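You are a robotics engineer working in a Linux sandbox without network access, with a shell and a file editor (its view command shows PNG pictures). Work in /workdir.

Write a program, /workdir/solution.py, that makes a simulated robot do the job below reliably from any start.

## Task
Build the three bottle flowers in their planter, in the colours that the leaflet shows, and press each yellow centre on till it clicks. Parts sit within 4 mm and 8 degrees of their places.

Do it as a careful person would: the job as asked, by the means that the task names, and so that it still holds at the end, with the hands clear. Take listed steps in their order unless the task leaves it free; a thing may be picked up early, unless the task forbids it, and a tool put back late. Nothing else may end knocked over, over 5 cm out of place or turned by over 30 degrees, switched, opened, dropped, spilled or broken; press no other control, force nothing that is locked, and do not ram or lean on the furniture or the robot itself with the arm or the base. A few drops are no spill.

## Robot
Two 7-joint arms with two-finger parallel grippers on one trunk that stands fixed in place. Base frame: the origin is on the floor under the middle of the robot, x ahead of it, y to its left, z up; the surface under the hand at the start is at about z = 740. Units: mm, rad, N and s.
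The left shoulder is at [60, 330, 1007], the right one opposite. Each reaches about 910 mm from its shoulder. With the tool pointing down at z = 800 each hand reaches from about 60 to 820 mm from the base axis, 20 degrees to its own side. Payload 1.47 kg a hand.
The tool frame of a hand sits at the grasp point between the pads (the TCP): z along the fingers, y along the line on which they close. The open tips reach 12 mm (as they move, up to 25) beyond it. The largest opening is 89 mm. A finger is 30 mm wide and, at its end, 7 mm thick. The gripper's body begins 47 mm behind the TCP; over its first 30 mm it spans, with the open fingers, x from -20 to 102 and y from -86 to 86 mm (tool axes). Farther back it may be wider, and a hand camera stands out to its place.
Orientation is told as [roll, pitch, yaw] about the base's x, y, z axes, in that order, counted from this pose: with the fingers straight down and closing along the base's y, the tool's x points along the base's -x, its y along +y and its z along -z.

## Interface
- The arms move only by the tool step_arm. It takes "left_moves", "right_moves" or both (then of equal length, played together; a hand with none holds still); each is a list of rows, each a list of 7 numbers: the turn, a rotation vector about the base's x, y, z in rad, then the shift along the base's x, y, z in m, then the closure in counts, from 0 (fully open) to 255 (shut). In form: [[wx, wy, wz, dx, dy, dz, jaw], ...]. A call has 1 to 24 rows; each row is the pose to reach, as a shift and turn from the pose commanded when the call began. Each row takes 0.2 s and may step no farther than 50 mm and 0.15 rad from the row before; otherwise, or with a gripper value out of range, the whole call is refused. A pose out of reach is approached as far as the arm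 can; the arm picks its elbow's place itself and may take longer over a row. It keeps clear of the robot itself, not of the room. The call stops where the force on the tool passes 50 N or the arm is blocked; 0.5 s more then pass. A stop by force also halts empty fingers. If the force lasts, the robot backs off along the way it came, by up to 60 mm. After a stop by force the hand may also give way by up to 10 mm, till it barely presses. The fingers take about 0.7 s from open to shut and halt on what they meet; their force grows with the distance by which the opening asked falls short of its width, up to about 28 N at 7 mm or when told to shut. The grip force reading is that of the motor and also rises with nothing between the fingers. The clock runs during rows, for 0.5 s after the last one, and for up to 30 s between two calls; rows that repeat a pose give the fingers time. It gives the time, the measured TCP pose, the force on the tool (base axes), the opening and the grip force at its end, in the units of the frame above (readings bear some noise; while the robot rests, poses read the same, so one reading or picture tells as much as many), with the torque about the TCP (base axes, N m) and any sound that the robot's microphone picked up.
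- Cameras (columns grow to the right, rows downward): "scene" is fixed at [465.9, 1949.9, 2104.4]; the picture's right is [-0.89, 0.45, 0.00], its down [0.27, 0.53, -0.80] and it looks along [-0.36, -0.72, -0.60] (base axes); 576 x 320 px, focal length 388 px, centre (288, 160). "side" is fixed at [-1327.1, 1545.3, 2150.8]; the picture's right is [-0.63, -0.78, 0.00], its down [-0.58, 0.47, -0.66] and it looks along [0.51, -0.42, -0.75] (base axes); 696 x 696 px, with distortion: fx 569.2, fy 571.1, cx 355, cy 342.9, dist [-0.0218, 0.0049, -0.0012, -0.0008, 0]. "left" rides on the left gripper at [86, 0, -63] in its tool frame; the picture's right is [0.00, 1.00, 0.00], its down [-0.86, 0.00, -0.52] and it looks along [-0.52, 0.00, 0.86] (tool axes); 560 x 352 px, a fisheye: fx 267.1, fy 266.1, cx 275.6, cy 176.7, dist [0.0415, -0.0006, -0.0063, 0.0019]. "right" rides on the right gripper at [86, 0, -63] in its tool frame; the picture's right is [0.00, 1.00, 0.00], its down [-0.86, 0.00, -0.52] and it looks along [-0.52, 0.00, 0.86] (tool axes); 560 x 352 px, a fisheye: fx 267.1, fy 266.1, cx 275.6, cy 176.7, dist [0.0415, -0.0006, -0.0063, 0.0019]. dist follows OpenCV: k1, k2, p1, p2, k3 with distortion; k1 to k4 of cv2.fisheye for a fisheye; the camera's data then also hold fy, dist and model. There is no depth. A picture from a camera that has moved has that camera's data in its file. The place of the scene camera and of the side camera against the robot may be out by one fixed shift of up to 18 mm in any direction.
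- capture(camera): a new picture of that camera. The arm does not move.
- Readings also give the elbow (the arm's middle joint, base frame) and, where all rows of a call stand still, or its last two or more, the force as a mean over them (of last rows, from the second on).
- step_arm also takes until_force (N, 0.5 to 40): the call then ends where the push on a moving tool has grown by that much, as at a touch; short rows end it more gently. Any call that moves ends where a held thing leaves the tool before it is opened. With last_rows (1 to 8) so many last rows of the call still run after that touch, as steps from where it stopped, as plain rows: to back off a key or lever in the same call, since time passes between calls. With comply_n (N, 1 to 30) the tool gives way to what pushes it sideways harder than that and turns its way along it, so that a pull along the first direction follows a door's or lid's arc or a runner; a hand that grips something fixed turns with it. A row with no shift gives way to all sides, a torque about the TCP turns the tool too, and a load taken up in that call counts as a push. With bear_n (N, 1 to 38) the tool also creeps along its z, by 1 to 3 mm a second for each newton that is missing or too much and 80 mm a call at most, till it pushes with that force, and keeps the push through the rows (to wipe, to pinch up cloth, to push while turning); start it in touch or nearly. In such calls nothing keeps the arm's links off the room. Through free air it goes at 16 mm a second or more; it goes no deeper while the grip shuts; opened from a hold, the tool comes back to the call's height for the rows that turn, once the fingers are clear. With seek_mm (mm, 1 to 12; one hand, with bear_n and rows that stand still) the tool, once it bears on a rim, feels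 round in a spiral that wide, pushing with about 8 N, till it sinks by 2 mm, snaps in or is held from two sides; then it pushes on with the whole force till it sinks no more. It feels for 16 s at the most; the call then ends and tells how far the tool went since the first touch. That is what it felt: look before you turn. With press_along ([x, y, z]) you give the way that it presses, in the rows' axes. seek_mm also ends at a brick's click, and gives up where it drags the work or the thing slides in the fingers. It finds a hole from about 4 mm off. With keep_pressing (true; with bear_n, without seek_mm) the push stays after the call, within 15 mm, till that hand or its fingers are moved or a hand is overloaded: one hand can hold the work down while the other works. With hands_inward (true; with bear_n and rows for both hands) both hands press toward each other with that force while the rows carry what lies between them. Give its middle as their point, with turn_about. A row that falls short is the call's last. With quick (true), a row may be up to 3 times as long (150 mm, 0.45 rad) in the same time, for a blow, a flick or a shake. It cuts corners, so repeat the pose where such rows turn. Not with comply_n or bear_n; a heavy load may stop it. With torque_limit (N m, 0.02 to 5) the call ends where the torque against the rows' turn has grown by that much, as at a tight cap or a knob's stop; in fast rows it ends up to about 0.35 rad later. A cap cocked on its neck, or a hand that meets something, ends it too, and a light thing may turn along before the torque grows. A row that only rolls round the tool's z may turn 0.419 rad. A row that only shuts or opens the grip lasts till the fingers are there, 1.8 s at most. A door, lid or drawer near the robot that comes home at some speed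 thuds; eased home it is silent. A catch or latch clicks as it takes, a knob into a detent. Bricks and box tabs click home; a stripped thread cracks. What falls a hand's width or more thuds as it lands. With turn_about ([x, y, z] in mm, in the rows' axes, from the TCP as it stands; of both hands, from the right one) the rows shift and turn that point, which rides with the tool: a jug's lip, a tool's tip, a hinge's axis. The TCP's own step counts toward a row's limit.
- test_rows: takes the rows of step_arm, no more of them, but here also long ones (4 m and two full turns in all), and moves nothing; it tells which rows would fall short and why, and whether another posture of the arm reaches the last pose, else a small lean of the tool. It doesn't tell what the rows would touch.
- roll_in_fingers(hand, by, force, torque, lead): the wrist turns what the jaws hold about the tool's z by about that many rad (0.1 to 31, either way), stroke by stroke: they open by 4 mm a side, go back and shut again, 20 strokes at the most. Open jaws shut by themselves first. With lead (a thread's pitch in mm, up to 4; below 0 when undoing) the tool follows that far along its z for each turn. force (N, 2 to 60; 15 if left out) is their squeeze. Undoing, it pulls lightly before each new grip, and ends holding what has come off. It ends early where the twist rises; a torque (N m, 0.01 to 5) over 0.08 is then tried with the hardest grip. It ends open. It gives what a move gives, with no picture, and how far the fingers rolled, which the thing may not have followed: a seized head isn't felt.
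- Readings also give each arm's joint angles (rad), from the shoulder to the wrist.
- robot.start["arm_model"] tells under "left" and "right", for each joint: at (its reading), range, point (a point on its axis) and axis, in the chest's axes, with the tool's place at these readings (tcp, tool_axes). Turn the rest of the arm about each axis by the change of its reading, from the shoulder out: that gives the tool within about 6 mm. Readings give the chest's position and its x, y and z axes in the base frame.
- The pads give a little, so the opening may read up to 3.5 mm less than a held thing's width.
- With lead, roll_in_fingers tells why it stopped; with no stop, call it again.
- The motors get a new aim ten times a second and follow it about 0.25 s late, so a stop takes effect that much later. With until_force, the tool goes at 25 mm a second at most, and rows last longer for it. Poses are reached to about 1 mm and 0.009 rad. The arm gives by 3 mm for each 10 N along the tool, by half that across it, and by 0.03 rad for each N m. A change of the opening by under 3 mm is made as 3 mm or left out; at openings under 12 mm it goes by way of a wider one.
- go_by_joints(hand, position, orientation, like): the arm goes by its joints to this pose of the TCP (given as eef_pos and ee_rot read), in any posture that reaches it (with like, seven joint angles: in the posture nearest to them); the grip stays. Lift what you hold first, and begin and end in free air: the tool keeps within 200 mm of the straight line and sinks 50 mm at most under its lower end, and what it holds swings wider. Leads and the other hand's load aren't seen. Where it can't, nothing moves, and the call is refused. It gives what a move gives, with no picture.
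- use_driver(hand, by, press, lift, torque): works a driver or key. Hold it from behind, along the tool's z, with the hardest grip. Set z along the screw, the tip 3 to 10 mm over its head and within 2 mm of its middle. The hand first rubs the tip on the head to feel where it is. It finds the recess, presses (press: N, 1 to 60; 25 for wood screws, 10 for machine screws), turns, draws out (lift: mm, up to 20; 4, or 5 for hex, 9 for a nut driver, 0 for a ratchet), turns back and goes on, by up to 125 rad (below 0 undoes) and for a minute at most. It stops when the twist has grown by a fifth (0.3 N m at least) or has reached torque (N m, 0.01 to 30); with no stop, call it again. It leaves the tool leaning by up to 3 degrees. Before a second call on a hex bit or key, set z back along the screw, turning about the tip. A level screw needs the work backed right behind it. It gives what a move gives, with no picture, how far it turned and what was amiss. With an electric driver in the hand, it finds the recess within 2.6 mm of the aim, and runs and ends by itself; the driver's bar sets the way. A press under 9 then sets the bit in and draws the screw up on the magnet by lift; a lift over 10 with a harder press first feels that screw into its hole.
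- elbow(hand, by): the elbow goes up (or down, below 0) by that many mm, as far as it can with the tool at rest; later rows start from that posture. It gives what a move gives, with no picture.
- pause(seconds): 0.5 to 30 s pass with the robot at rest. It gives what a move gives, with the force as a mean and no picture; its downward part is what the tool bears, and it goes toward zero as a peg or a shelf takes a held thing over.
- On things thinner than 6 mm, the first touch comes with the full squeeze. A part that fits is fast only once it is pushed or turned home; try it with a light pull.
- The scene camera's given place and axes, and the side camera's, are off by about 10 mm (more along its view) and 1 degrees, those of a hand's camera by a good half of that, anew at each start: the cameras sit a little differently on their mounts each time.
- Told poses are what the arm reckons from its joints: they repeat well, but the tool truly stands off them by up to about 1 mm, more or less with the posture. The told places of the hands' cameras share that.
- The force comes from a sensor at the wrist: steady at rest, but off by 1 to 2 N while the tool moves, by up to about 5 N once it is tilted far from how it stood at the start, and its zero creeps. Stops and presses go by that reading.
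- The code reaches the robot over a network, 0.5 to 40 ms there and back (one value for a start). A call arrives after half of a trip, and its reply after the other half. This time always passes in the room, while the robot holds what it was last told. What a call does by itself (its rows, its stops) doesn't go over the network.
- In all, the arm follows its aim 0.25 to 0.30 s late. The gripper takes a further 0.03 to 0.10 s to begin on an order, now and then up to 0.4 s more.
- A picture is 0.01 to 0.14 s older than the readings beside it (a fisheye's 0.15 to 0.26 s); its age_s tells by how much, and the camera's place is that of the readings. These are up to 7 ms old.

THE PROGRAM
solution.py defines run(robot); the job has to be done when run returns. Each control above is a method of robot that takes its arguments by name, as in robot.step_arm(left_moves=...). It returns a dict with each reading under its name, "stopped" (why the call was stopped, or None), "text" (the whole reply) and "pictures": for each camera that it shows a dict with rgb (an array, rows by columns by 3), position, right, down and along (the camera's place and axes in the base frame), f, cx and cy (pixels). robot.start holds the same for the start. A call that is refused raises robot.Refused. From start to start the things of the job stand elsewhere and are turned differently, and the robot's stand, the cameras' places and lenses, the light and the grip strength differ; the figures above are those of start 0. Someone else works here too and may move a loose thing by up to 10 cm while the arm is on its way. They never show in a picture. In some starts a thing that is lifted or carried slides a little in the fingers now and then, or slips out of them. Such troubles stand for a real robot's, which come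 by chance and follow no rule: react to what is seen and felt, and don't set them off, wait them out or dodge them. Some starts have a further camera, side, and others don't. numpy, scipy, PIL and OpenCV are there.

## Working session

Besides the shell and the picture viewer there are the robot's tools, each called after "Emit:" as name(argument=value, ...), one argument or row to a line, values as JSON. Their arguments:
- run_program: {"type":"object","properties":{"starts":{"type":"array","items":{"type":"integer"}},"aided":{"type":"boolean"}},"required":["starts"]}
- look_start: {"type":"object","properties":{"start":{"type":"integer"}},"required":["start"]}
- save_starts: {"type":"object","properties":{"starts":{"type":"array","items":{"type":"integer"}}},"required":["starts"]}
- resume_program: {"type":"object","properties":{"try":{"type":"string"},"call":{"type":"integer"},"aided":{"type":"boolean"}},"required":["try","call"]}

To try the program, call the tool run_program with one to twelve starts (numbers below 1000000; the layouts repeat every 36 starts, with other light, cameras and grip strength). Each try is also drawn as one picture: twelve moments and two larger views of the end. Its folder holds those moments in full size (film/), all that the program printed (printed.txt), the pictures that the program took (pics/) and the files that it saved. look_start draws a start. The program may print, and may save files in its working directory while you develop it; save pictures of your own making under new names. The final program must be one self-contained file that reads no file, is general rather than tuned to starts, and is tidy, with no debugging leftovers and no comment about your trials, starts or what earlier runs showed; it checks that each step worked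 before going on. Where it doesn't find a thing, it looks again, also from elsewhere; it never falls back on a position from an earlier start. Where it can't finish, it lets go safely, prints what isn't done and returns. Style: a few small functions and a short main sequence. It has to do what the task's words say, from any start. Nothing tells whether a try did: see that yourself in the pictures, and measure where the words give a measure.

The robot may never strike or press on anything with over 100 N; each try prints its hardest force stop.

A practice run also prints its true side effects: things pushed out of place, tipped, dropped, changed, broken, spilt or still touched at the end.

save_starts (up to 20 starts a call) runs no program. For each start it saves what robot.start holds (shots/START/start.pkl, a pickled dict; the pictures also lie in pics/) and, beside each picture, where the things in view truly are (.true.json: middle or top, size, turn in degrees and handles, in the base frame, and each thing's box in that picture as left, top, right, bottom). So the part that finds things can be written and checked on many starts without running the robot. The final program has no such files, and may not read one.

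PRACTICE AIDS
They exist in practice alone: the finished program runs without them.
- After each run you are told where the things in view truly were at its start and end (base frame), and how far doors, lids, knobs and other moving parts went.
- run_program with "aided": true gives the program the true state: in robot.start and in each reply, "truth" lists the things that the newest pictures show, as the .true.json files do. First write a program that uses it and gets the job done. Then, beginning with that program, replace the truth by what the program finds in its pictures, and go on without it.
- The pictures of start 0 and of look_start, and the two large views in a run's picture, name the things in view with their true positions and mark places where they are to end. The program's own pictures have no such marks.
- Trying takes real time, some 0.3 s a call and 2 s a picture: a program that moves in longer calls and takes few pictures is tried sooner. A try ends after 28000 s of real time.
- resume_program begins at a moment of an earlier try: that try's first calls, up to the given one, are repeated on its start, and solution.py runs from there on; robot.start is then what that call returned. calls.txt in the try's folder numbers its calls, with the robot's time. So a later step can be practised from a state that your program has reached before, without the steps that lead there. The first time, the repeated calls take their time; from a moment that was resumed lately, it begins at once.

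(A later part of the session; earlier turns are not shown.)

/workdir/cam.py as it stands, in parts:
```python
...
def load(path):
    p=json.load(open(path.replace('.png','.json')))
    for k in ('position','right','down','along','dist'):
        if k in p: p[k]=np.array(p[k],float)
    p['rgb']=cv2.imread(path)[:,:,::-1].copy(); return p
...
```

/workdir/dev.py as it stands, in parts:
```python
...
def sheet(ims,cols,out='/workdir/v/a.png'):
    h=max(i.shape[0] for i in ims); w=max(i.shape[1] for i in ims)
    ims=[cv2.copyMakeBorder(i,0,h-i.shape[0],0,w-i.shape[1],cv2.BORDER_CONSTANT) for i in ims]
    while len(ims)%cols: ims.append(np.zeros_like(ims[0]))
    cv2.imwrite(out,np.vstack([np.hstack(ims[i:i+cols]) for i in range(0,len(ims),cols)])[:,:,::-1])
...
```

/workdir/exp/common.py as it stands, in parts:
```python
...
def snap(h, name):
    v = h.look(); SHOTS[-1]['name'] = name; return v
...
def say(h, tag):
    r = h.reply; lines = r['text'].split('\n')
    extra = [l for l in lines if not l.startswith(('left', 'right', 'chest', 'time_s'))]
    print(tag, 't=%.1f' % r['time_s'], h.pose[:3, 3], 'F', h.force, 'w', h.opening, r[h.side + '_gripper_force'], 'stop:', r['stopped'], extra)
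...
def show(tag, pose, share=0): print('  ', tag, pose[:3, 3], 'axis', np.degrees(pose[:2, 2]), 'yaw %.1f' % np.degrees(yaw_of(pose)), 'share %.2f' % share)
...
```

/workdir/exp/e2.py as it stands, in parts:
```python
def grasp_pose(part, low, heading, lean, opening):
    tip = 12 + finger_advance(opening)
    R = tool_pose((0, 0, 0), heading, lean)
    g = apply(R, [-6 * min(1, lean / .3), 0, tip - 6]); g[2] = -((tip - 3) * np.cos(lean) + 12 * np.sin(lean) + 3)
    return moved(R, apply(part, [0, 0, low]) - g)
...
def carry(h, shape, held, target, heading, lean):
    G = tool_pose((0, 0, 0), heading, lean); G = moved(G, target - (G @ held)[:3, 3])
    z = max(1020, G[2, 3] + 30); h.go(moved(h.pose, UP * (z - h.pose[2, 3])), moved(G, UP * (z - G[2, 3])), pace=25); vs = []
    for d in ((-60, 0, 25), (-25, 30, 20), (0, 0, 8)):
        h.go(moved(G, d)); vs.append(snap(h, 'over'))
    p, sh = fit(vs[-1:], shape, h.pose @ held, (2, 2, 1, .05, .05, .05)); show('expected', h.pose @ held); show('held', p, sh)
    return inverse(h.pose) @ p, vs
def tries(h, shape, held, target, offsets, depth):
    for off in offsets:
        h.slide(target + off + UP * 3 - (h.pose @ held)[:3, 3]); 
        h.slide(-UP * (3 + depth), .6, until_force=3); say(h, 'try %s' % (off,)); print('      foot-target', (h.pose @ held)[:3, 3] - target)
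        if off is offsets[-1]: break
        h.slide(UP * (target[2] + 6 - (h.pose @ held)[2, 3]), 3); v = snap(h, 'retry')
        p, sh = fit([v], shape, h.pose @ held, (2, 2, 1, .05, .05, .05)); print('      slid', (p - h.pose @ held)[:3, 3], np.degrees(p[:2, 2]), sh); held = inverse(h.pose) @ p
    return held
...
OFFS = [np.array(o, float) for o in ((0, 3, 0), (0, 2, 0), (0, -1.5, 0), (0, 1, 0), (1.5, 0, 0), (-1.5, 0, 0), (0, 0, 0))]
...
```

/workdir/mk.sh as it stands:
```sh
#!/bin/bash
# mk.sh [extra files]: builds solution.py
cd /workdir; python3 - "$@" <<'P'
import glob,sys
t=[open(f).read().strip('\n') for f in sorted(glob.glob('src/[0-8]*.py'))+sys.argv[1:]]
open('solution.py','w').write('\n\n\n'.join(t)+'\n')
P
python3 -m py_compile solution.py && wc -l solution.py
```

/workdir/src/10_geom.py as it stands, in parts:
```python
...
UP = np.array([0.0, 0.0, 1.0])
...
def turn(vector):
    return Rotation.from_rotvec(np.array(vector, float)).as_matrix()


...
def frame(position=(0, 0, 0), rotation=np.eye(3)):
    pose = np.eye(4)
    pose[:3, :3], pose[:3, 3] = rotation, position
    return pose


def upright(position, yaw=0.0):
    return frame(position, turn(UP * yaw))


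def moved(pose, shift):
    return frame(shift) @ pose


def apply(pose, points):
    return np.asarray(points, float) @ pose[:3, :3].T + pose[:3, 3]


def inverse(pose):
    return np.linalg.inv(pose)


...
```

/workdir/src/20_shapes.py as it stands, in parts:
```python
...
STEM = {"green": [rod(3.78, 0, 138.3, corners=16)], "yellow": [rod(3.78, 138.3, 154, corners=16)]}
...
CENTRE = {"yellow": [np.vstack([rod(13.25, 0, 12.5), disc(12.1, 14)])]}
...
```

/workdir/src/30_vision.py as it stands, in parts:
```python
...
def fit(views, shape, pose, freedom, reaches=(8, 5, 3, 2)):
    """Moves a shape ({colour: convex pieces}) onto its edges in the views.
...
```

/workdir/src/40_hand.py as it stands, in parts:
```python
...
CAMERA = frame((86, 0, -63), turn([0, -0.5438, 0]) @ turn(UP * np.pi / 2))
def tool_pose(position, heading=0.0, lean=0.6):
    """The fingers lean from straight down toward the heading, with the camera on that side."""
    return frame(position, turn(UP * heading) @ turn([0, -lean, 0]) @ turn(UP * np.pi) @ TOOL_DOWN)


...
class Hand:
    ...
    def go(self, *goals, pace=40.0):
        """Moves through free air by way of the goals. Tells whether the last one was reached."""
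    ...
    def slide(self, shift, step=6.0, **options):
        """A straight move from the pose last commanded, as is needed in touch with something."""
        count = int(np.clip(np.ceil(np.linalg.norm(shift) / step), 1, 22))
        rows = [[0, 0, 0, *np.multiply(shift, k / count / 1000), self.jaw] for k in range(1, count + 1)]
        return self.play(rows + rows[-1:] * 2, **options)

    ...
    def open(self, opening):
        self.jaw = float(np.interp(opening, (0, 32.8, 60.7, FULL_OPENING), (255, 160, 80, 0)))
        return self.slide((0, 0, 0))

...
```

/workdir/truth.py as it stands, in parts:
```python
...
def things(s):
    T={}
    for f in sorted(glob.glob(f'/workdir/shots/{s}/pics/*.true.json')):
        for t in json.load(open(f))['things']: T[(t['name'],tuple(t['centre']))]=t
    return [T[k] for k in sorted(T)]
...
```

```bash
cd /workdir; for f in exp/common.py exp/e2.py dev.py truth.py; do echo "#### $f"; cat $f; done
```

```text
#### exp/common.py
import pickle, time
np.set_printoptions(precision=2, suppress=True, linewidth=200)
SHOTS = []
_capture = Hand.capture
def capture(h):
    pic = _capture(h); SHOTS.append(dict(name='', side=h.side, pic=pic, pose=h.pose.copy(), opening=h.opening, camera=h.camera, balance=h.balance)); return pic
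Hand.capture = capture
def snap(h, name):
    v = h.look(); SHOTS[-1]['name'] = name; return v
def save(): pickle.dump(SHOTS, open('shots.pkl', 'wb'))
def tr(reply, name): return [t for t in reply['truth'] if name in t['name']]
def say(h, tag):
    r = h.reply; lines = r['text'].split('\n')
    extra = [l for l in lines if not l.startswith(('left', 'right', 'chest', 'time_s'))]
    print(tag, 't=%.1f' % r['time_s'], h.pose[:3, 3], 'F', h.force, 'w', h.opening, r[h.side + '_gripper_force'], 'stop:', r['stopped'], extra)
def joints(h, tag): print(tag, h.pose[:3, 3], np.array(h.reply[h.side + '_joint angles']), h.reply[h.side + '_elbow'])
def park(h): h.go(tool_pose((400, 480 * h.sign, 1060), 0, .2))
def start_up(robot):
    L, R = Hand(robot, 'left'), Hand(robot, 'right')
    for h in (L, R): park(h)
    for h in (L, R):
        h.calibrate(np.array([620, 150. * h.sign, 1130])); d = inverse(CAMERA) @ h.camera; print(h.side, d[:3, 3], turn_vector(d[:3, :3]) * 1000, h.balance)
        park(h)
    return L, R
def show(tag, pose, share=0): print('  ', tag, pose[:3, 3], 'axis', np.degrees(pose[:2, 2]), 'yaw %.1f' % np.degrees(yaw_of(pose)), 'share %.2f' % share)
def run(robot):
    t0 = time.time()
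    try: main(robot)
    finally: save(); print('real', time.time() - t0)
#### exp/e2.py
def grasp_pose(part, low, heading, lean, opening):
    tip = 12 + finger_advance(opening)
    R = tool_pose((0, 0, 0), heading, lean)
    g = apply(R, [-6 * min(1, lean / .3), 0, tip - 6]); g[2] = -((tip - 3) * np.cos(lean) + 12 * np.sin(lean) + 3)
    return moved(R, apply(part, [0, 0, low]) - g)
def pick(h, shape, guess, low, width, opening, heading, lean, lift, free=(8, 8, 3, .01, .01, .1)):
    h.open(opening); G = grasp_pose(guess, low, heading, lean, width); vs = []
    h.go(moved(h.pose, UP * (1020 - h.pose[2, 3])), moved(G, UP * (1020 - G[2, 3])))
    for d in ((-40, 40, 100), (0, 0, 60)):
        h.go(moved(G, d)); vs.append(snap(h, 'pre'))
    pose, sh = fit(vs, shape, guess, free, (12, 8, 5, 3, 2)); show('part', pose, sh)
    G = grasp_pose(pose, low, heading, lean, width); h.go(moved(G, UP * 15)); h.slide((G - h.pose)[:3, 3], 1.5, until_force=4); say(h, 'down'); print((G - h.pose)[:3, 3])
    snap(h, 'around'); h.open(0); say(h, 'shut'); held = inverse(h.pose) @ pose
    h.slide(UP * lift, 4); say(h, 'lift'); v = snap(h, 'held')
    p, sh = fit([v], shape, h.pose @ held, (2, 2, 2, .05, .05, .05)); show('expected', h.pose @ held); show('held', p, sh)
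    return held
def carry(h, shape, held, target, heading, lean):
    G = tool_pose((0, 0, 0), heading, lean); G = moved(G, target - (G @ held)[:3, 3])
    z = max(1020, G[2, 3] + 30); h.go(moved(h.pose, UP * (z - h.pose[2, 3])), moved(G, UP * (z - G[2, 3])), pace=25); vs = []
    for d in ((-60, 0, 25), (-25, 30, 20), (0, 0, 8)):
        h.go(moved(G, d)); vs.append(snap(h, 'over'))
    p, sh = fit(vs[-1:], shape, h.pose @ held, (2, 2, 1, .05, .05, .05)); show('expected', h.pose @ held); show('held', p, sh)
    return inverse(h.pose) @ p, vs
def tries(h, shape, held, target, offsets, depth):
    for off in offsets:
        h.slide(target + off + UP * 3 - (h.pose @ held)[:3, 3]); 
        h.slide(-UP * (3 + depth), .6, until_force=3); say(h, 'try %s' % (off,)); print('      foot-target', (h.pose @ held)[:3, 3] - target)
        if off is offsets[-1]: break
        h.slide(UP * (target[2] + 6 - (h.pose @ held)[2, 3]), 3); v = snap(h, 'retry')
        p, sh = fit([v], shape, h.pose @ held, (2, 2, 1, .05, .05, .05)); print('      slid', (p - h.pose @ held)[:3, 3], np.degrees(p[:2, 2]), sh); held = inverse(h.pose) @ p
    return held
def finish(h, held, z, opening):
    h.slide(UP * (z - (h.pose @ held)[2, 3]), 1.5, until_force=4); say(h, 'seat'); print('      foot', (h.pose @ held)[:3, 3])
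    h.open(opening); say(h, 'open'); h.slide(UP * 70); snap(h, 'after'); print([(t['name'], t['centre'], t['tilt'], t['foot_top_z']) for t in h.robot.capture(camera='scene')['truth'] if abs(t['centre'][1] + 5) < 10][:0])
OFFS = [np.array(o, float) for o in ((0, 3, 0), (0, 2, 0), (0, -1.5, 0), (0, 1, 0), (1.5, 0, 0), (-1.5, 0, 0), (0, 0, 0))]
def main(robot):
    L, R = start_up(robot); ln = .35
    held = pick(R, STEM, upright((598, -406, 749)), 110, 7.5, 35, 0, ln, 50, (8, 8, 2, .01, .01, 0))
    held, vs = carry(R, STEM, held, np.array([607, -6, 820.]), 0, ln)
    P, sh = fit(vs, PLANTER, upright((607, -6, 740), np.radians(-97)), (5, 5, 3, 0, 0, .05)); show('planter', P, sh)
    held = tries(R, STEM, held, apply(P, [0, 0, 80]), OFFS, 8)
    R.slide(-UP * 15, 1.5, until_force=4); say(R, 'more')
    finish(R, held, 770, 35)
    S0 = upright(apply(P, [0, 0, 80 - 32]))
    def top(h, vs):
        global S
        S, sh = fit(vs, {'yellow': STEM['yellow']}, S, (4, 4, 4, 0, 0, 0)); show('stem', S, sh); return apply(S, [0, 0, 154])
    global S; S = upright([*P[:2, 3], max(SEAT(R, held), 775)])
    held = pick(R, SLEEVE, upright((592, -322, 749), np.radians(-86)), 60, 13, 35, 0, ln, 40)
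    held, vs = carry(R, SLEEVE, held, apply(S, [0, 0, 156]), 0, ln)
    held = tries(R, SLEEVE, held, top(R, vs[:2]), OFFS, 8)
    for k in range(2): R.slide(-UP * 33, 1.5, until_force=4); say(R, 'more')
    R.slide(-UP * 25, 1.5, until_force=4); say(R, 'more')
    finish(R, held, 818, 35); R.go(moved(R.pose, UP * 60)); park(R)
    for shape, guess, z, offs in (({'pink': LARGE_RING}, upright((480, 133, 740), np.radians(127)), 894, OFFS), ({'white': SMALL_RING}, upright((684, 266, 749), np.radians(-46)), 913, OFFS[-1:])):
        held = pick(L, shape, guess, 7.5, 18, 27, 0, ln, 30)
        held, vs = carry(L, shape, held, apply(S, [0, 0, 156]), 0, ln)
        held = tries(L, shape, held, top(L, vs[:2]), offs, 8)
        finish(L, held, z, 27)
    L.go(moved(L.pose, UP * 60)); park(L)
    held = pick(R, CENTRE, upright((471, -427, 749)), 2.5, 26.5, 40, 0, ln, 30, (8, 8, 2, .01, .01, 0))
    held, vs = carry(R, CENTRE, held, apply(S, [0, 0, 156]), 0, ln)
    held = tries(R, CENTRE, held, top(R, vs[:2]), OFFS, 4)
    for k in range(12):
        R.slide(-UP * 1.2); say(R, 'press'); print('      foot', (R.pose @ held)[:3, 3])
        if R.force[2] > 32: break
    R.open(40); R.slide(UP * 70); snap(R, 'after')
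_finish = finish
def finish(h, held, z, opening):
    h.slide(UP * (z - (h.pose @ held)[2, 3]), 1.5, until_force=4); say(h, 'seat'); print('      foot', (h.pose @ held)[:3, 3]); h.seat = (h.pose @ held)[2, 3]
    h.open(opening); say(h, 'open'); h.slide(UP * 70); snap(h, 'after')
def SEAT(h, held): return h.seat
#### dev.py
import glob,pickle,json,sys
import numpy as np
for f in sorted(glob.glob('/workdir/src/[0-8]*.py')): exec(compile(open(f).read(),f,'exec'))
np.set_printoptions(precision=2,suppress=True,linewidth=160)
def draw(view,items,centre=None,half=70,scale=4):
    """items: list of (shape,pose)"""
    im=np.clip(view.rgb,0,255).astype(np.uint8)
    if centre is None: o=np.zeros(2); im=cv2.resize(im,None,fx=scale,fy=scale,interpolation=cv2.INTER_CUBIC)
    else:
        o=np.round(view.project(centre))-half
        im=cv2.resize(cv2.getRectSubPix(im,(2*half+1,2*half+1),tuple(map(float,o+half))),None,fx=scale,fy=scale,interpolation=cv2.INTER_CUBIC)
    for shape,pose in items:
        for colour,pieces in shape.items():
            pts,edges,n,found=match_edges(view,[apply(pose,p) for p in pieces],colour,2)
            for q,f in zip(view.project(pts),found):
                cv2.circle(im,tuple(np.int32((q-o+.5)*scale-.5)),1,(0,255,0) if f else (255,0,255),-1)
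    return im
def sheet(ims,cols,out='/workdir/v/a.png'):
    h=max(i.shape[0] for i in ims); w=max(i.shape[1] for i in ims)
    ims=[cv2.copyMakeBorder(i,0,h-i.shape[0],0,w-i.shape[1],cv2.BORDER_CONSTANT) for i in ims]
    while len(ims)%cols: ims.append(np.zeros_like(ims[0]))
    cv2.imwrite(out,np.vstack([np.hstack(ims[i:i+cols]) for i in range(0,len(ims),cols)])[:,:,::-1])
def shape_fit(make,x0,obs,sig,iters=6,reach=(4,3,2,2,2,2)):
    """obs: list of [views,pose,freedom]; fits shape params jointly with poses (numerical, via normal displacement)"""
    x=np.array(x0,float); sig=np.array(sig,float)
    for it in range(iters):
        rows=[]
        for o in obs: o[1],sh=fit(o[0],make(x),o[1],o[2],(reach[it],2))
        data=[]
        S=make(x)
        for k,(views,pose,fr) in enumerate(obs):
            for v in views:
                for c,ps in S.items():
                    P=[apply(pose,p) for p in ps]
                    pts,e,n,f=match_edges(v,P,c,reach[it]); 
                    if not f.any(): continue
                    pts=apply(inverse(pose),pts[f]); allp=np.concatenate(ps)
                    # express each point by the two vertices of its segment
                    W=np.zeros((len(pts),len(allp))); best=np.full(len(pts),1e9); off=0
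                    for p in ps:
                        loc=v.local(apply(pose,p))
                        if loc[:,2].min()>=15:
                            h=cv2.convexHull(np.float32(loc[:,:2]/loc[:,2:]),returnPoints=False)[:,0]
                            for a,b in zip(h,np.roll(h,-1)):
                                d=p[b]-p[a]; t=np.clip((pts-p[a])@d/(d@d+1e-9),0,1); dist=np.linalg.norm(p[a]+t[:,None]*d-pts,axis=1); m=dist<best
                                best[m]=dist[m]; W[m]=0; W[m,off+a]=1-t[m]; W[m,off+b]=t[m]
                        off+=len(p)
                    data.append((k,v,c,W,e[f],n[f]))
        def r(z):
            S=make(z[:len(x)]); out=[]
            for k,v,c,W,e,n in data:
                d=z[len(x)+6*k:len(x)+6*k+6]*obs[k][2]; pose=frame(obs[k][1][:3,3]+d[:3],turn(d[3:])@obs[k][1][:3,:3])
                out.append(((v.project(apply(pose,W@np.concatenate(S[c])))-e)*n).sum(1))
            return np.concatenate(out+[z[len(x):]*.5,(z[:len(x)]-x0)/sig*.5])
        s=least_squares(r,np.append(x,np.zeros(6*len(obs))),loss='cauchy',f_scale=.5,max_nfev=8); x=s.x[:len(x)]
        for k in range(len(obs)):
            d=s.x[len(x)+6*k:len(x)+6*k+6]*obs[k][2]; obs[k][1]=frame(obs[k][1][:3,3]+d[:3],turn(d[3:])@obs[k][1][:3,:3])
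    print(x,'med',np.median(abs(s.fun)),len(s.fun))
    return x
#### truth.py
import json,glob,pickle
def things(s):
    T={}
    for f in sorted(glob.glob(f'/workdir/shots/{s}/pics/*.true.json')):
        for t in json.load(open(f))['things']: T[(t['name'],tuple(t['centre']))]=t
    return [T[k] for k in sorted(T)]
def start(s): return pickle.load(open(f'/workdir/shots/{s}/start.pkl','rb'))
```

```bash
cd /workdir
python3 - <<'E'
import truth
for t in truth.things(0): print(t)
E
ls runs/007_start0/film; sed -n 1,20p runs/007_start0/calls.txt
```

```text
{'name': 'flower centre', 'centre': [471.0, -427.0, 756.0], 'size': [27.0, 27.0, 14.0], 'yaw': 152.0, 'tilt': 0, 'foot_top_z': [749.0, 763.0], 'box': [430, 123, 436, 128]}
{'name': 'flower centre', 'centre': [746.0, -423.0, 753.0], 'size': [27.0, 27.0, 14.0], 'yaw': -108.0, 'tilt': 31, 'foot_top_z': [738.0, 768.0]}
{'name': 'flower centre', 'centre': [759.0, -48.0, 747.0], 'size': [27.0, 27.0, 14.0], 'yaw': 15.0, 'tilt': 0, 'foot_top_z': [740.0, 754.0], 'box': [333, 124, 339, 130]}
{'name': 'flower stem', 'centre': [513.0, -413.0, 826.0], 'size': [8.0, 8.0, 154.0], 'yaw': -86.0, 'tilt': 0, 'foot_top_z': [749.0, 903.0], 'box': [425, 93, 430, 120]}
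{'name': 'flower stem', 'centre': [598.0, -406.0, 826.0], 'size': [8.0, 8.0, 154.0], 'yaw': -86.0, 'tilt': 0, 'foot_top_z': [749.0, 903.0], 'box': [412, 87, 416, 113]}
{'name': 'flower stem', 'centre': [682.0, -399.0, 826.0], 'size': [8.0, 8.0, 154.0], 'yaw': -86.0, 'tilt': 0, 'foot_top_z': [749.0, 903.0], 'box': [400, 81, 404, 107]}
{'name': 'large petal ring', 'centre': [480.0, 132.0, 749.0], 'size': [82.0, 74.0, 19.0], 'yaw': 127.0, 'tilt': 0, 'foot_top_z': [740.0, 759.0], 'box': [333, 158, 352, 168]}
{'name': 'large petal ring', 'centre': [497.0, 525.0, 749.0], 'size': [82.0, 74.0, 19.0], 'yaw': 94.0, 'tilt': 0, 'foot_top_z': [740.0, 759.0], 'box': [258, 186, 276, 198]}
{'name': 'large petal ring', 'centre': [688.0, 382.0, 759.0], 'size': [82.0, 74.0, 19.0], 'yaw': 12.0, 'tilt': 3, 'foot_top_z': [747.0, 771.0], 'box': [261, 154, 279, 164]}
{'name': 'leaf sleeve', 'centre': [499.0, -332.0, 787.0], 'size': [82.0, 19.0, 76.0], 'yaw': -86.0, 'tilt': 0, 'foot_top_z': [749.0, 825.0], 'box': [411, 115, 421, 131]}
{'name': 'leaf sleeve', 'centre': [591.0, -324.0, 787.0], 'size': [82.0, 19.0, 76.0], 'yaw': -86.0, 'tilt': 0, 'foot_top_z': [749.0, 825.0], 'box': [396, 107, 408, 124]}
{'name': 'leaf sleeve', 'centre': [683.0, -317.0, 787.0], 'size': [82.0, 19.0, 76.0], 'yaw': -86.0, 'tilt': 0, 'foot_top_z': [749.0, 825.0], 'box': [387, 106, 395, 117]}
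{'name': 'plaster planter', 'centre': [607.0, -6.0, 780.0], 'size': [250.0, 70.0, 80.0], 'yaw': -97.0, 'tilt': 0, 'foot_top_z': [740.0, 820.0], 'box': [323, 125, 360, 154]}
{'name': 'small petal ring', 'centre': [481.0, 28.0, 749.0], 'size': [57.0, 58.0, 18.0], 'yaw': -167.0, 'tilt': 0, 'foot_top_z': [740.0, 758.0], 'box': [353, 151, 362, 159]}
{'name': 'small petal ring', 'centre': [579.0, 185.0, 758.0], 'size': [57.0, 58.0, 18.0], 'yaw': -131.0, 'tilt': 0, 'foot_top_z': [749.0, 767.0], 'box': [313, 152, 326, 159]}
{'name': 'small petal ring', 'centre': [685.0, 265.0, 758.0], 'size': [57.0, 58.0, 18.0], 'yaw': -46.0, 'tilt': 0, 'foot_top_z': [749.0, 767.0], 'box': [286, 148, 298, 154]}
00_0s.png
01_23s.png
02_48s.png
03_74s.png
04_99s.png
05_127s.png
06_152s.png
07_193s.png
08_249s.png
09_309s.png
10_390s.png
11_463s.png
1 5.0 s step_arm
2 6.8 s step_arm
3 11.7 s step_arm
4 13.5 s step_arm
5 14.6 s step_arm
6 17.8 s step_arm
7 17.8 s capture
8 20.4 s step_arm
9 20.4 s capture
10 23.0 s step_arm
11 23.0 s capture
12 25.6 s step_arm
13 25.6 s capture
14 29.6 s step_arm
15 30.7 s step_arm
16 33.9 s step_arm
17 33.9 s capture
18 36.5 s step_arm
19 36.5 s capture
20 39.1 s step_arm
```

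View /workdir/runs/007_start0/film.png

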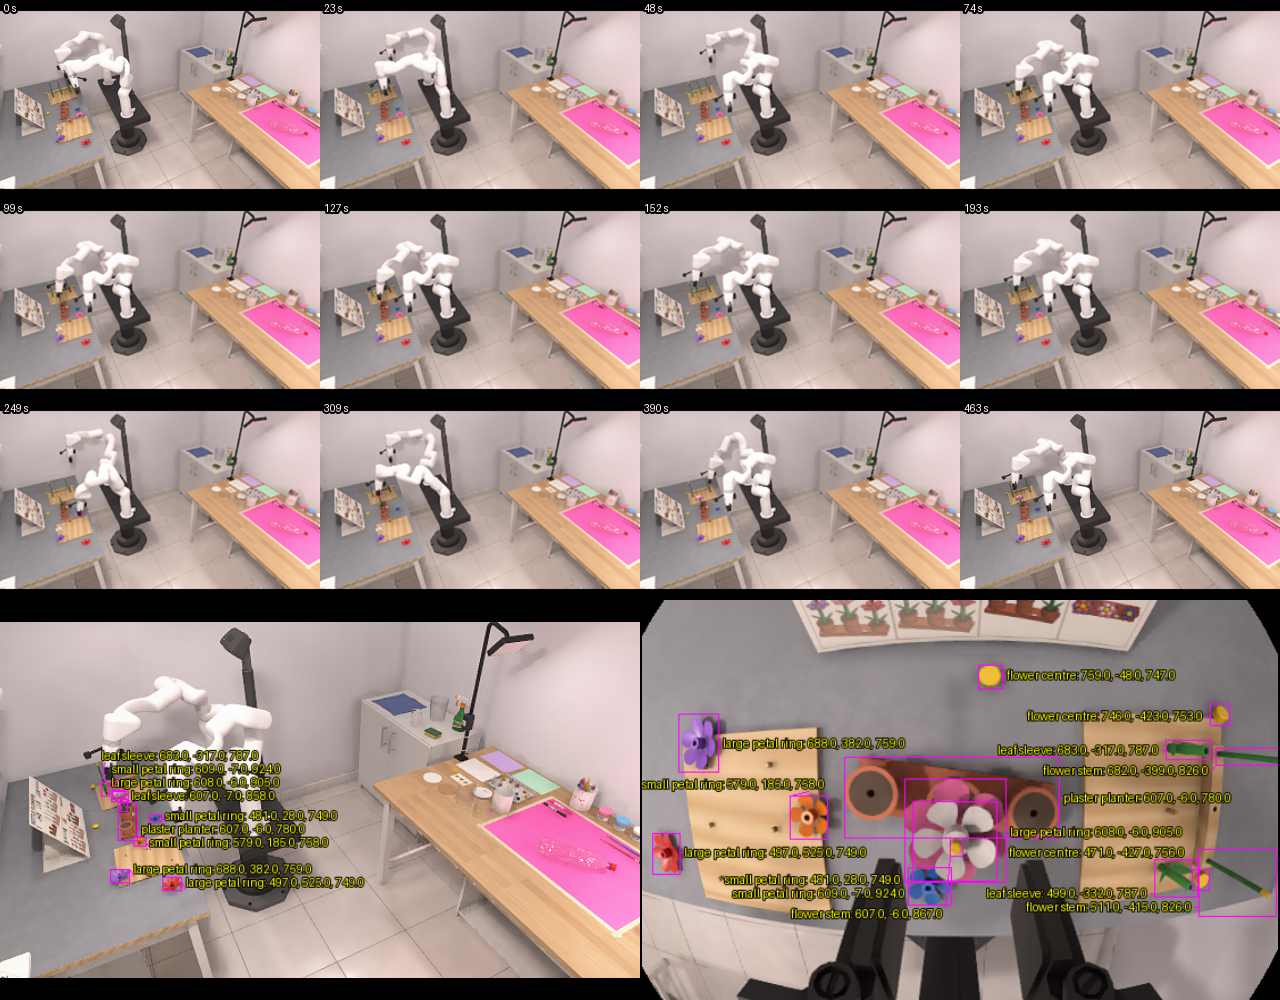

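```bash
cd /workdir; cat > t.py <<'E'
from dev import *
S=pickle.load(open('runs/007_start0/shots.pkl','rb'))
for i,s in enumerate(S): print(i,s['name'],s['side'],s['pose'][:3,3],s['opening'],end=' | ')
idx=[i for i,s in enumerate(S) if s['name'] in('pre','around')]
sel=idx[:2]+idx[-3:]+[len(S)-1]
sheet([cv2.resize(S[i]['pic']['rgb'],None,fx=1.5,fy=1.5,interpolation=cv2.INTER_CUBIC) for i in sel],2)
E
python3 t.py
```

```text
0  left [ 575.16  150.19 1035.58] 88.9 | 1  left [ 586.17  117.99 1028.99] 88.9 | 2  left [ 538.61  146.64 1054.49] 88.9 | 3  left [ 582.55  177.26 1030.32] 88.9 | 4  right [ 575.47 -149.18 1032.98] 88.9 | 5  right [ 584.4  -180.17 1045.94] 88.9 | 6  right [ 544.32 -152.21 1070.24] 88.9 | 7  right [ 582.45 -120.9  1045.28] 88.9 | 8 pre right [ 557.3  -366.27  986.91] 34.8 | 9 pre right [ 597.6  -405.71  946.08] 34.8 | 10 around right [ 597.65 -404.44  887.11] 34.8 | 11 held right [ 597.05 -404.42  936.51] 7.9 | 12 over right [546.09  -7.   982.62] 7.9 | 13 over right [581.16  23.82 978.34] 7.9 | 14 over right [606.48  -6.7  966.72] 7.9 | 15 retry right [606.9   -0.99 965.11] 7.9 | 16 retry right [607.18  -2.32 965.32] 7.9 | 17 retry right [607.68  -5.98 965.12] 7.9 | 18 retry right [607.2   -2.79 964.51] 7.9 | 19 retry right [608.7   -4.91 964.91] 7.9 | 20 retry right [606.79  -4.1  964.32] 7.9 | 21 after right [607.66  -4.68 998.43] 35.6 | 22 pre right [ 551.32 -281.69  937.06] 35.6 | 23 pre right [ 591.23 -322.5   896.25] 35.6 | 24 around right [ 591.07 -321.74  837.9 ] 35.6 | 25 held right [ 591.41 -321.92  877.77] 13.6 | 26 over right [ 545.36   -3.9  1059.33] 13.6 | 27 over right [ 580.88   26.4  1055.22] 13.6 | 28 over right [ 605.59   -3.41 1042.12] 13.6 | 29 retry right [ 605.57   -0.38 1037.83] 13.6 | 30 retry right [ 605.8    -1.68 1038.41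] 13.6 | 31 retry right [ 605.59   -5.49 1038.22] 13.6 | 32 retry right [ 605.59   -3.19 1038.52] 13.6 | 33 retry right [ 607.4    -4.   1038.01] 13.6 | 34 retry right [ 604.17   -3.39 1037.93] 13.6 | 35 after right [605.37  -4.19 977.33] 35.6 | 36 pre left [439.03 173.4  875.39] 26.8 | 37 pre left [479.72 133.19 834.76] 26.8 | 38 around left [480.14 132.48 777.08] 26.8 | 39 held left [479.74 132.95 806.68] 17.6 | 40 over left [ 546.72   -3.59 1005.23] 17.6 | 41 over left [ 581.65   25.34 1001.91] 17.6 | 42 over left [606.96  -4.42 989.8 ] 17.6 | 43 retry left [607.05  -2.42 986.01] 17.6 | 44 retry left [608.16  -2.76 987.  ] 17.6 | 45 retry left [607.12  -6.73 987.63] 17.6 | 46 retry left [608.16  -3.99 987.  ] 17.6 | 47 retry left [608.96  -4.84 987.6 ] 17.6 | 48 retry left [605.95  -5.5  986.71] 17.6 | 49 after left [ 607.91   -5.13 1001.17] 26.8 | 50 pre left [643.82 305.53 884.46] 26.8 | 51 pre left [682.81 266.   843.74] 26.8 | 52 around left [684.21 267.45 787.87] 26.8 | 53 held left [684.31 267.79 816.3 ] 18.0 | 54 over left [ 546.9    -5.95 1005.71] 18.0 | 55 over left [ 581.12   24.29 1001.9 ] 18.0 | 56 over left [606.44  -5.63 989.28] 18.0 | 57 after left [ 608.54   -5.77 1022.28] 26.8 | 58 pre right [ 429.83 -386.73  878.23] 40.5 | 59 pre right [ 470.51 -427.32  838.94] 40.5 | 60 around right [ 476.1  -426.42  802.14] 40.5 | 61 held right [ 475.99 -426.81  832.37] 0.0 | 62 over right [ 555.44   -6.09 1023.55] 0.0 | 63 over right [ 589.74   24.34 1019.08] 0.0 | 64 over right [ 615.48   -6.93 1006.26] 0.0 | 65 retry right [ 615.38   -1.54 1002.95] 0.0 | 66 retry right [ 614.59   -2.62 1003.45] 0.0 | 67 retry right [ 614.97   -6.02 1001.36] 0.0 | 68 retry right [ 615.26   -3.91 1003.07] 0.0 | 69 retry right [ 616.99   -5.04 1002.35] 0.0 | 70 retry right [ 613.3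    -5.1  1002.24] 0.0 | 71 after right [ 615.15   -4.91 1048.18] 40.0 | 
```

View /workdir/v/a.png

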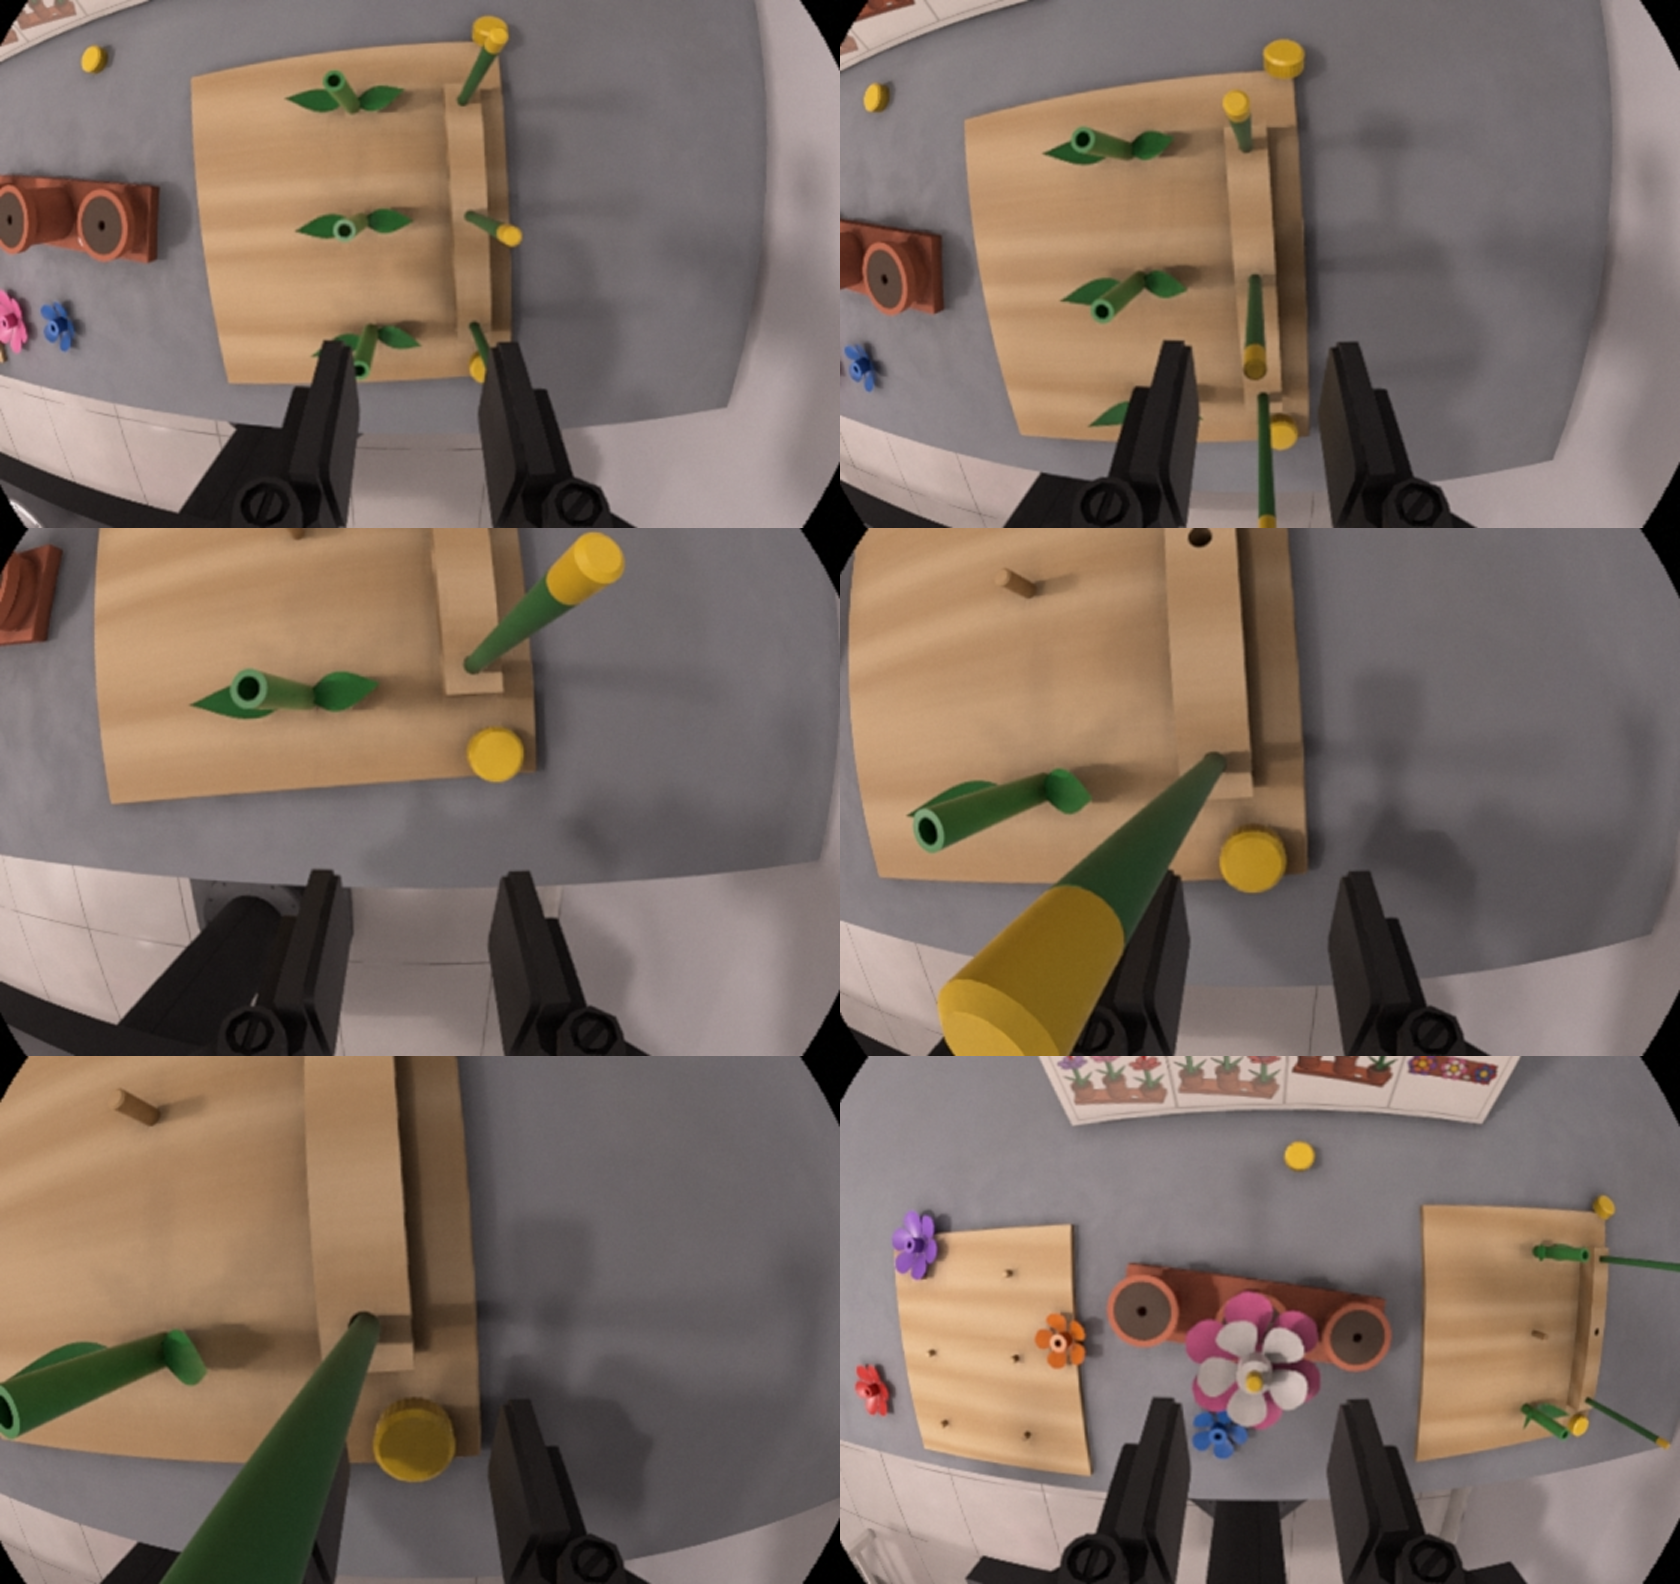

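```bash
cd /workdir; awk '$2>360 && $2<390' runs/007_start0/calls.txt
cat > exp/e3.py <<'E'
def main(robot):
    R = Hand(robot, 'right'); ln = .2
    R.camera = CAMERA @ frame([-2.01, -2.03, 11.81], turn(np.array([3.88, -0.09, -11.46]) / 1000)); R.balance = np.array([.99, 1.06, 1.04])
    global S; S = upright([608, -5, 790])
    R.open(40); snap(R, 'x'); R.go(tool_pose((600, -300, 1080), 0, ln))
    guess = upright((759, -48, 740)); G = grasp_pose(guess, 2.5, 0, ln, 26.5); R.go(moved(G, UP * (1080 - G[2, 3]))); vs = []
    for d in ((0, -30, 100), (0, 0, 60)):
        R.go(moved(G, d)); vs.append(snap(R, 'pre'))
    pose, sh = fit(vs, CENTRE, guess, (8, 8, 2, .01, .01, 0), (12, 8, 5, 3, 2)); show('part', pose, sh)
    G = grasp_pose(pose, 2.5, 0, ln, 26.5); R.go(moved(G, UP * 15)); R.slide((G - R.pose)[:3, 3], 1.5, until_force=4); say(R, 'down'); print((G - R.pose)[:3, 3])
    R.open(0); say(R, 'shut'); held = inverse(R.pose) @ pose
    R.slide(UP * 30, 4); v = snap(R, 'held'); p, sh = fit([v], CENTRE, R.pose @ held, (2, 2, 2, .05, .05, .05)); show('expected', R.pose @ held); show('held', p, sh)
    R.go(moved(R.pose, UP * (1060 - R.pose[2, 3])))
    held, vs = carry(R, CENTRE, held, apply(S, [0, 0, 156]), 0, ln)
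    S, sh = fit(vs[:2], {'yellow': STEM['yellow']}, S, (4, 4, 2, 0, 0, 0)); show('stem', S, sh)
    held = tries(R, CENTRE, held, apply(S, [0, 0, 154]), OFFS, 4)
    for k in range(16):
        R.slide(-UP * 1.2); say(R, 'press'); print('      foot', (R.pose @ held)[:3, 3], R.reply['right_torque'])
        if R.force[2] > 32: break
    v = snap(R, 'pressed'); p, sh = fit([v], CENTRE, R.pose @ held, (2, 2, 2, .05, .05, .05)); show('expected', R.pose @ held); show('held', p, sh)
    R.open(40); R.slide(UP * 40); vs = [snap(R, 'after')]; R.slide((-40, 0, 0)); vs.append(snap(R, 'after'))
    p, sh = fit(vs, CENTRE, p, (2, 2, 2, .05, .05, .05)); show('final', p, sh)
E
./mk.sh exp/common.py exp/e2.py exp/e3.py
```

```text
201 360.7 s step_arm
202 364.6 s step_arm
203 366.0 s step_arm
204 369.3 s step_arm
205 369.3 s capture
206 370.9 s step_arm
207 374.9 s step_arm
208 376.0 s step_arm
209 378.4 s step_arm
210 380.4 s step_arm
211 380.4 s capture
212 381.9 s step_arm
213 382.0 s capture
214 383.6 s step_arm
215 384.6 s pause
216 385.7 s step_arm
217 385.7 s capture
218 387.3 s step_arm
219 389.9 s step_arm
220 389.9 s capture
585 solution.py
```

Emit:
resume_program(
  try="007_start0",
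  call=207,
)

```text
start 0: the program ran to its end; ended at 472 s after 72 calls; force stops 0; side effects: none; picture: runs/008_start0/film.png
truly, at the start (base frame, mm): plaster planter middle [607.0, -6.0, 780.0], turned -97.0 degrees; flower stem middle [513.0, -413.0, 826.0], turned -86.0 degrees; leaf sleeve middle [499.0, -332.0, 787.0], turned -86.0 degrees; large petal ring middle [688.0, 382.0, 759.0], turned 12.0 degrees; small petal ring middle [579.0, 185.0, 758.0], turned -131.0 degrees; flower stem middle [598.0, -406.0, 826.0], turned -86.0 degrees; leaf sleeve middle [591.0, -324.0, 787.0], turned -86.0 degrees; large petal ring middle [480.0, 132.0, 749.0], turned 127.0 degrees; small petal ring middle [685.0, 265.0, 758.0], turned -46.0 degrees; flower stem middle [682.0, -399.0, 826.0], turned -86.0 degrees; leaf sleeve middle [683.0, -317.0, 787.0], turned -86.0 degrees; large petal ring middle [497.0, 525.0, 749.0], turned 94.0 degrees; small petal ring middle [481.0, 28.0, 749.0], turned -167.0 degrees; flower centre middle [471.0, -427.0, 756.0], turned 152.0 degrees; flower centre middle [746.0, -423.0, 753.0], turned -108.0 degrees; flower centre middle [759.0, -48.0, 747.0], turned 15.0 degrees
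truly, at the end (base frame, mm): plaster planter middle [607.0, -6.0, 780.0], turned -97.0 degrees; flower stem middle [513.0, -413.0, 826.0], turned -86.0 degrees; leaf sleeve middle [499.0, -332.0, 787.0], turned -86.0 degrees; large petal ring middle [688.0, 382.0, 759.0], turned 12.0 degrees; small petal ring middle [579.0, 185.0, 758.0], turned -131.0 degrees; flower stem middle [607.0, -6.0, 867.0], turned -86.0 degrees; leaf sleeve middle [607.0, -7.0, 858.0], turned -85.0 degrees; large petal ring middle [607.0, -6.0, 905.0], turned 127.0 degrees; small petal ring middle [608.0, -7.0, 924.0], turned -46.0 degrees; flower stem middle [682.0, -399.0, 826.0], turned -86.0 degrees; leaf sleeve middle [683.0, -317.0, 787.0], turned -86.0 degrees; large petal ring middle [497.0, 525.0, 749.0], turned 94.0 degrees; small petal ring middle [481.0, 28.0, 749.0], turned -167.0 degrees; flower centre middle [471.0, -427.0, 756.0], turned 152.0 degrees; flower centre middle [746.0, -423.0, 753.0], turned -108.0 degrees; flower centre middle [607.0, -6.0, 941.0], turned 15.0 degrees
0.] t=446.9 [608.49  -4.6  968.89] F [ 0.5 -0.4  0.1] w 26.8 27.6 stop: None []
      foot-target [-0.28 -0.22 -4.36]
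press t=448.0 [608.69  -4.5  968.09] F [0.6 0.  0.2] w 26.8 28.2 stop: None []
      foot [608.07  -4.41 939.27] [0.0, 0.09, 0.01]
press t=449.2 [608.49  -4.6  966.79] F [ 0.7 -0.2  0.2] w 26.8 27.8 stop: None []
      foot [607.87  -4.51 937.97] [0.03, 0.11, 0.01]
press t=450.3 [608.39  -4.8  965.79] F [ 0.6 -0.1  0.2] w 26.8 28.0 stop: None []
      foot [607.77  -4.71 936.97] [0.01, 0.1, 0.01]
press t=451.5 [608.29  -4.8  964.89] F [0.5 0.  0.2] w 26.8 27.7 stop: None []
      foot [607.67  -4.71 936.07] [-0.01, 0.08, 0.01]
press t=452.6 [608.49  -4.6  964.59] F [ 0.8 -0.1  2.2] w 26.8 27.9 stop: None []
      foot [607.87  -4.51 935.77] [0.03, 0.14, 0.0]
press t=453.8 [608.59  -4.5  964.49] F [0.8 0.  3.7] w 26.8 27.3 stop: None []
      foot [608.03  -4.41 935.67] [0.0, 0.14, 0.0]
press t=455.0 [609.19  -4.3  964.19] F [0.6 0.  5. ] w 26.8 28.0 stop: None []
      foot [608.63  -4.16 935.37] [0.0, 0.15, 0.0]
press t=456.1 [609.39  -4.7  964.09] F [0.4 0.1 5.9] w 26.8 27.9 stop: None []
      foot [608.88  -4.55 935.27] [-0.01, 0.12, 0.0]
press t=457.3 [609.29  -3.9  964.09] F [ 0.4 -0.1  7.1] w 26.8 28.3 stop: None []
      foot [608.81  -3.75 935.27] [-0.03, 0.13, 0.0]
press t=458.4 [609.69  -4.   963.99] F [ 0.2 -0.3  9.3] w 26.8 27.6 stop: None []
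      foot [609.27  -3.8  935.16] [0.0, 0.13, 0.0]
press t=459.6 [609.79  -3.8  963.89] F [ 0.4 -0.2 10.2] w 26.8 28.1 stop: None []
      foot [609.43  -3.57 935.06] [-0.01, 0.14, 0.01]
press t=460.7 [610.09  -3.7  963.79] F [ 0.4 -0.5 11.6] w 26.8 27.5 stop: None []
      foot [609.73  -3.47 934.96] [0.04, 0.13, 0.02]
press t=461.9 [610.69  -3.6  963.59] F [ 0.4 -0.2 12.4] w 26.8 27.9 stop: None []
      foot [610.39  -3.31 934.76] [0.0, 0.13, 0.0]
press t=463.0 [610.49  -3.5  963.49] F [ 0.6 -0.2 13.6] w 26.8 28.2 stop: None []
      foot [610.21  -3.21 934.66] [0.03, 0.13, 0.0]
press t=464.2 [610.99  -3.7  963.39] F [ 0.7 -0.1 14.5] w 26.8 27.8 stop: None []
      foot [610.74  -3.36 934.56] [0.02, 0.13, 0.01]
press t=465.3 [610.69  -3.6  962.79] F [ 0.7 -0.3 15.2] w 26.8 28.4 stop: None ['heard: snap']
      foot [610.41  -3.31 933.96] [-0.02, 0.17, 0.01]
   expected [610.53  -3.19 934.19] axis [-1.3 -2. ] yaw 0.9 share 0.00
   held [610.16  -3.31 933.3 ] axis [-1.85 -2.  ] yaw 1.1 share 0.92
   final [607.78  -4.26 933.95] axis [-2.69 -0.78] yaw 0.6 share 0.89
real 167.2826874256134
```

```bash
cd /workdir; cut -c1-150 runs/008_start0/printed.txt | head -40
```

```text
   part [760.13 -45.98 741.03] axis [0.01 0.07] yaw 0.0 share 0.96
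down t=391.1 [761.1  -45.37 769.38] F [ 0.8 -0.3  0.1] w 40.5 0.0 stop: None []
[-0.7  -0.61  0.47]
shut t=392.7 [761.   -45.27 769.38] F [ 0.5 -0.4 -0.1] w 26.8 27.9 stop: None []
   expected [760.03 -46.17 771.15] axis [0.01 0.03] yaw -0.0 share 0.00
   held [759.79 -45.36 769.63] axis [-0.94 -0.09] yaw 0.1 share 0.90
   expected [607.93  -5.23 953.26] axis [0.18 0.31] yaw 0.2 share 0.00
   held [608.3   -4.35 952.81] axis [-0.   -0.17] yaw 0.4 share 0.83
   stem [608.15  -4.29 790.43] axis [0. 0.] yaw 0.0 share 0.79
try [0. 3. 0.] t=409.3 [609.28  -0.89 973.61] F [ 0.7 -0.4  0.7] w 26.8 28.4 stop: stopped in row 10 (right hand): the force on the tool changed by as
      foot-target [0.53 3.39 0.38]
      slid [-0.02  0.04 -0.08] [-0.29 -0.52] 0.9038461538461539
try [0. 2. 0.] t=415.3 [608.6   -2.5  969.19] F [ 0.5 -0.2 -0.1] w 26.8 28.1 stop: None []
      foot-target [-0.17  1.85 -4.12]
      slid [-0.02  0.03 -0.02] [-0.34 -0.97] 0.9215686274509803
try [ 0.  -1.5  0. ] t=421.6 [609.03  -6.5  968.96] F [ 0.7 -0.2 -0.1] w 26.8 28.1 stop: None []
      foot-target [ 0.24 -2.12 -4.37]
      slid [0.06 0.13 0.1 ] [-0.4 -1.2] 0.9019607843137255
try [0. 1. 0.] t=427.9 [608.58  -3.49 969.31] F [ 0.5 -0.4  0. ] w 26.8 27.7 stop: None []
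      foot-target [-0.16  1.03 -3.92]
      slid [-0.13 -0.17 -0.14] [-0.46 -1.29] 0.9607843137254902
try [1.5 0.  0. ] t=434.2 [610.59  -4.5  969.4 ] F [0.7 0.  0.1] w 26.8 28.3 stop: None []
      foot-target [ 1.72 -0.15 -3.97]
      slid [0.12 0.14 0.11] [-0.53 -1.36] 0.9215686274509803
try [-1.5  0.   0. ] t=440.5 [607.38  -4.52 968.6 ] F [ 0.6 -0.1  0. ] w 26.8 27.9 stop: None []
      foot-target [-1.36 -0.03 -4.66]
      slid [-0.03 -0.11  0.  ] [-0.59 -1.57] 0.9230769230769231
try [0. 0. 0.] t=446.9 [608.49  -4.6  968.89] F [ 0.5 -0.4  0.1] w 26.8 27.6 stop: None []
      foot-target [-0.28 -0.22 -4.36]
press t=448.0 [608.69  -4.5  968.09] F [0.6 0.  0.2] w 26.8 28.2 stop: None []
      foot [608.07  -4.41 939.27] [0.0, 0.09, 0.01]
press t=449.2 [608.49  -4.6  966.79] F [ 0.7 -0.2  0.2] w 26.8 27.8 stop: None []
      foot [607.87  -4.51 937.97] [0.03, 0.11, 0.01]
press t=450.3 [608.39  -4.8  965.79] F [ 0.6 -0.1  0.2] w 26.8 28.0 stop: None []
      foot [607.77  -4.71 936.97] [0.01, 0.1, 0.01]
press t=451.5 [608.29  -4.8  964.89] F [0.5 0.  0.2] w 26.8 27.7 stop: None []
      foot [607.67  -4.71 936.07] [-0.01, 0.08, 0.01]
press t=452.6 [608.49  -4.6  964.59] F [ 0.8 -0.1  2.2] w 26.8 27.9 stop: None []
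      foot [607.87  -4.51 935.77] [0.03, 0.14, 0.0]
press t=453.8 [608.59  -4.5  964.49] F [0.8 0.  3.7] w 26.8 27.3 stop: None []
```

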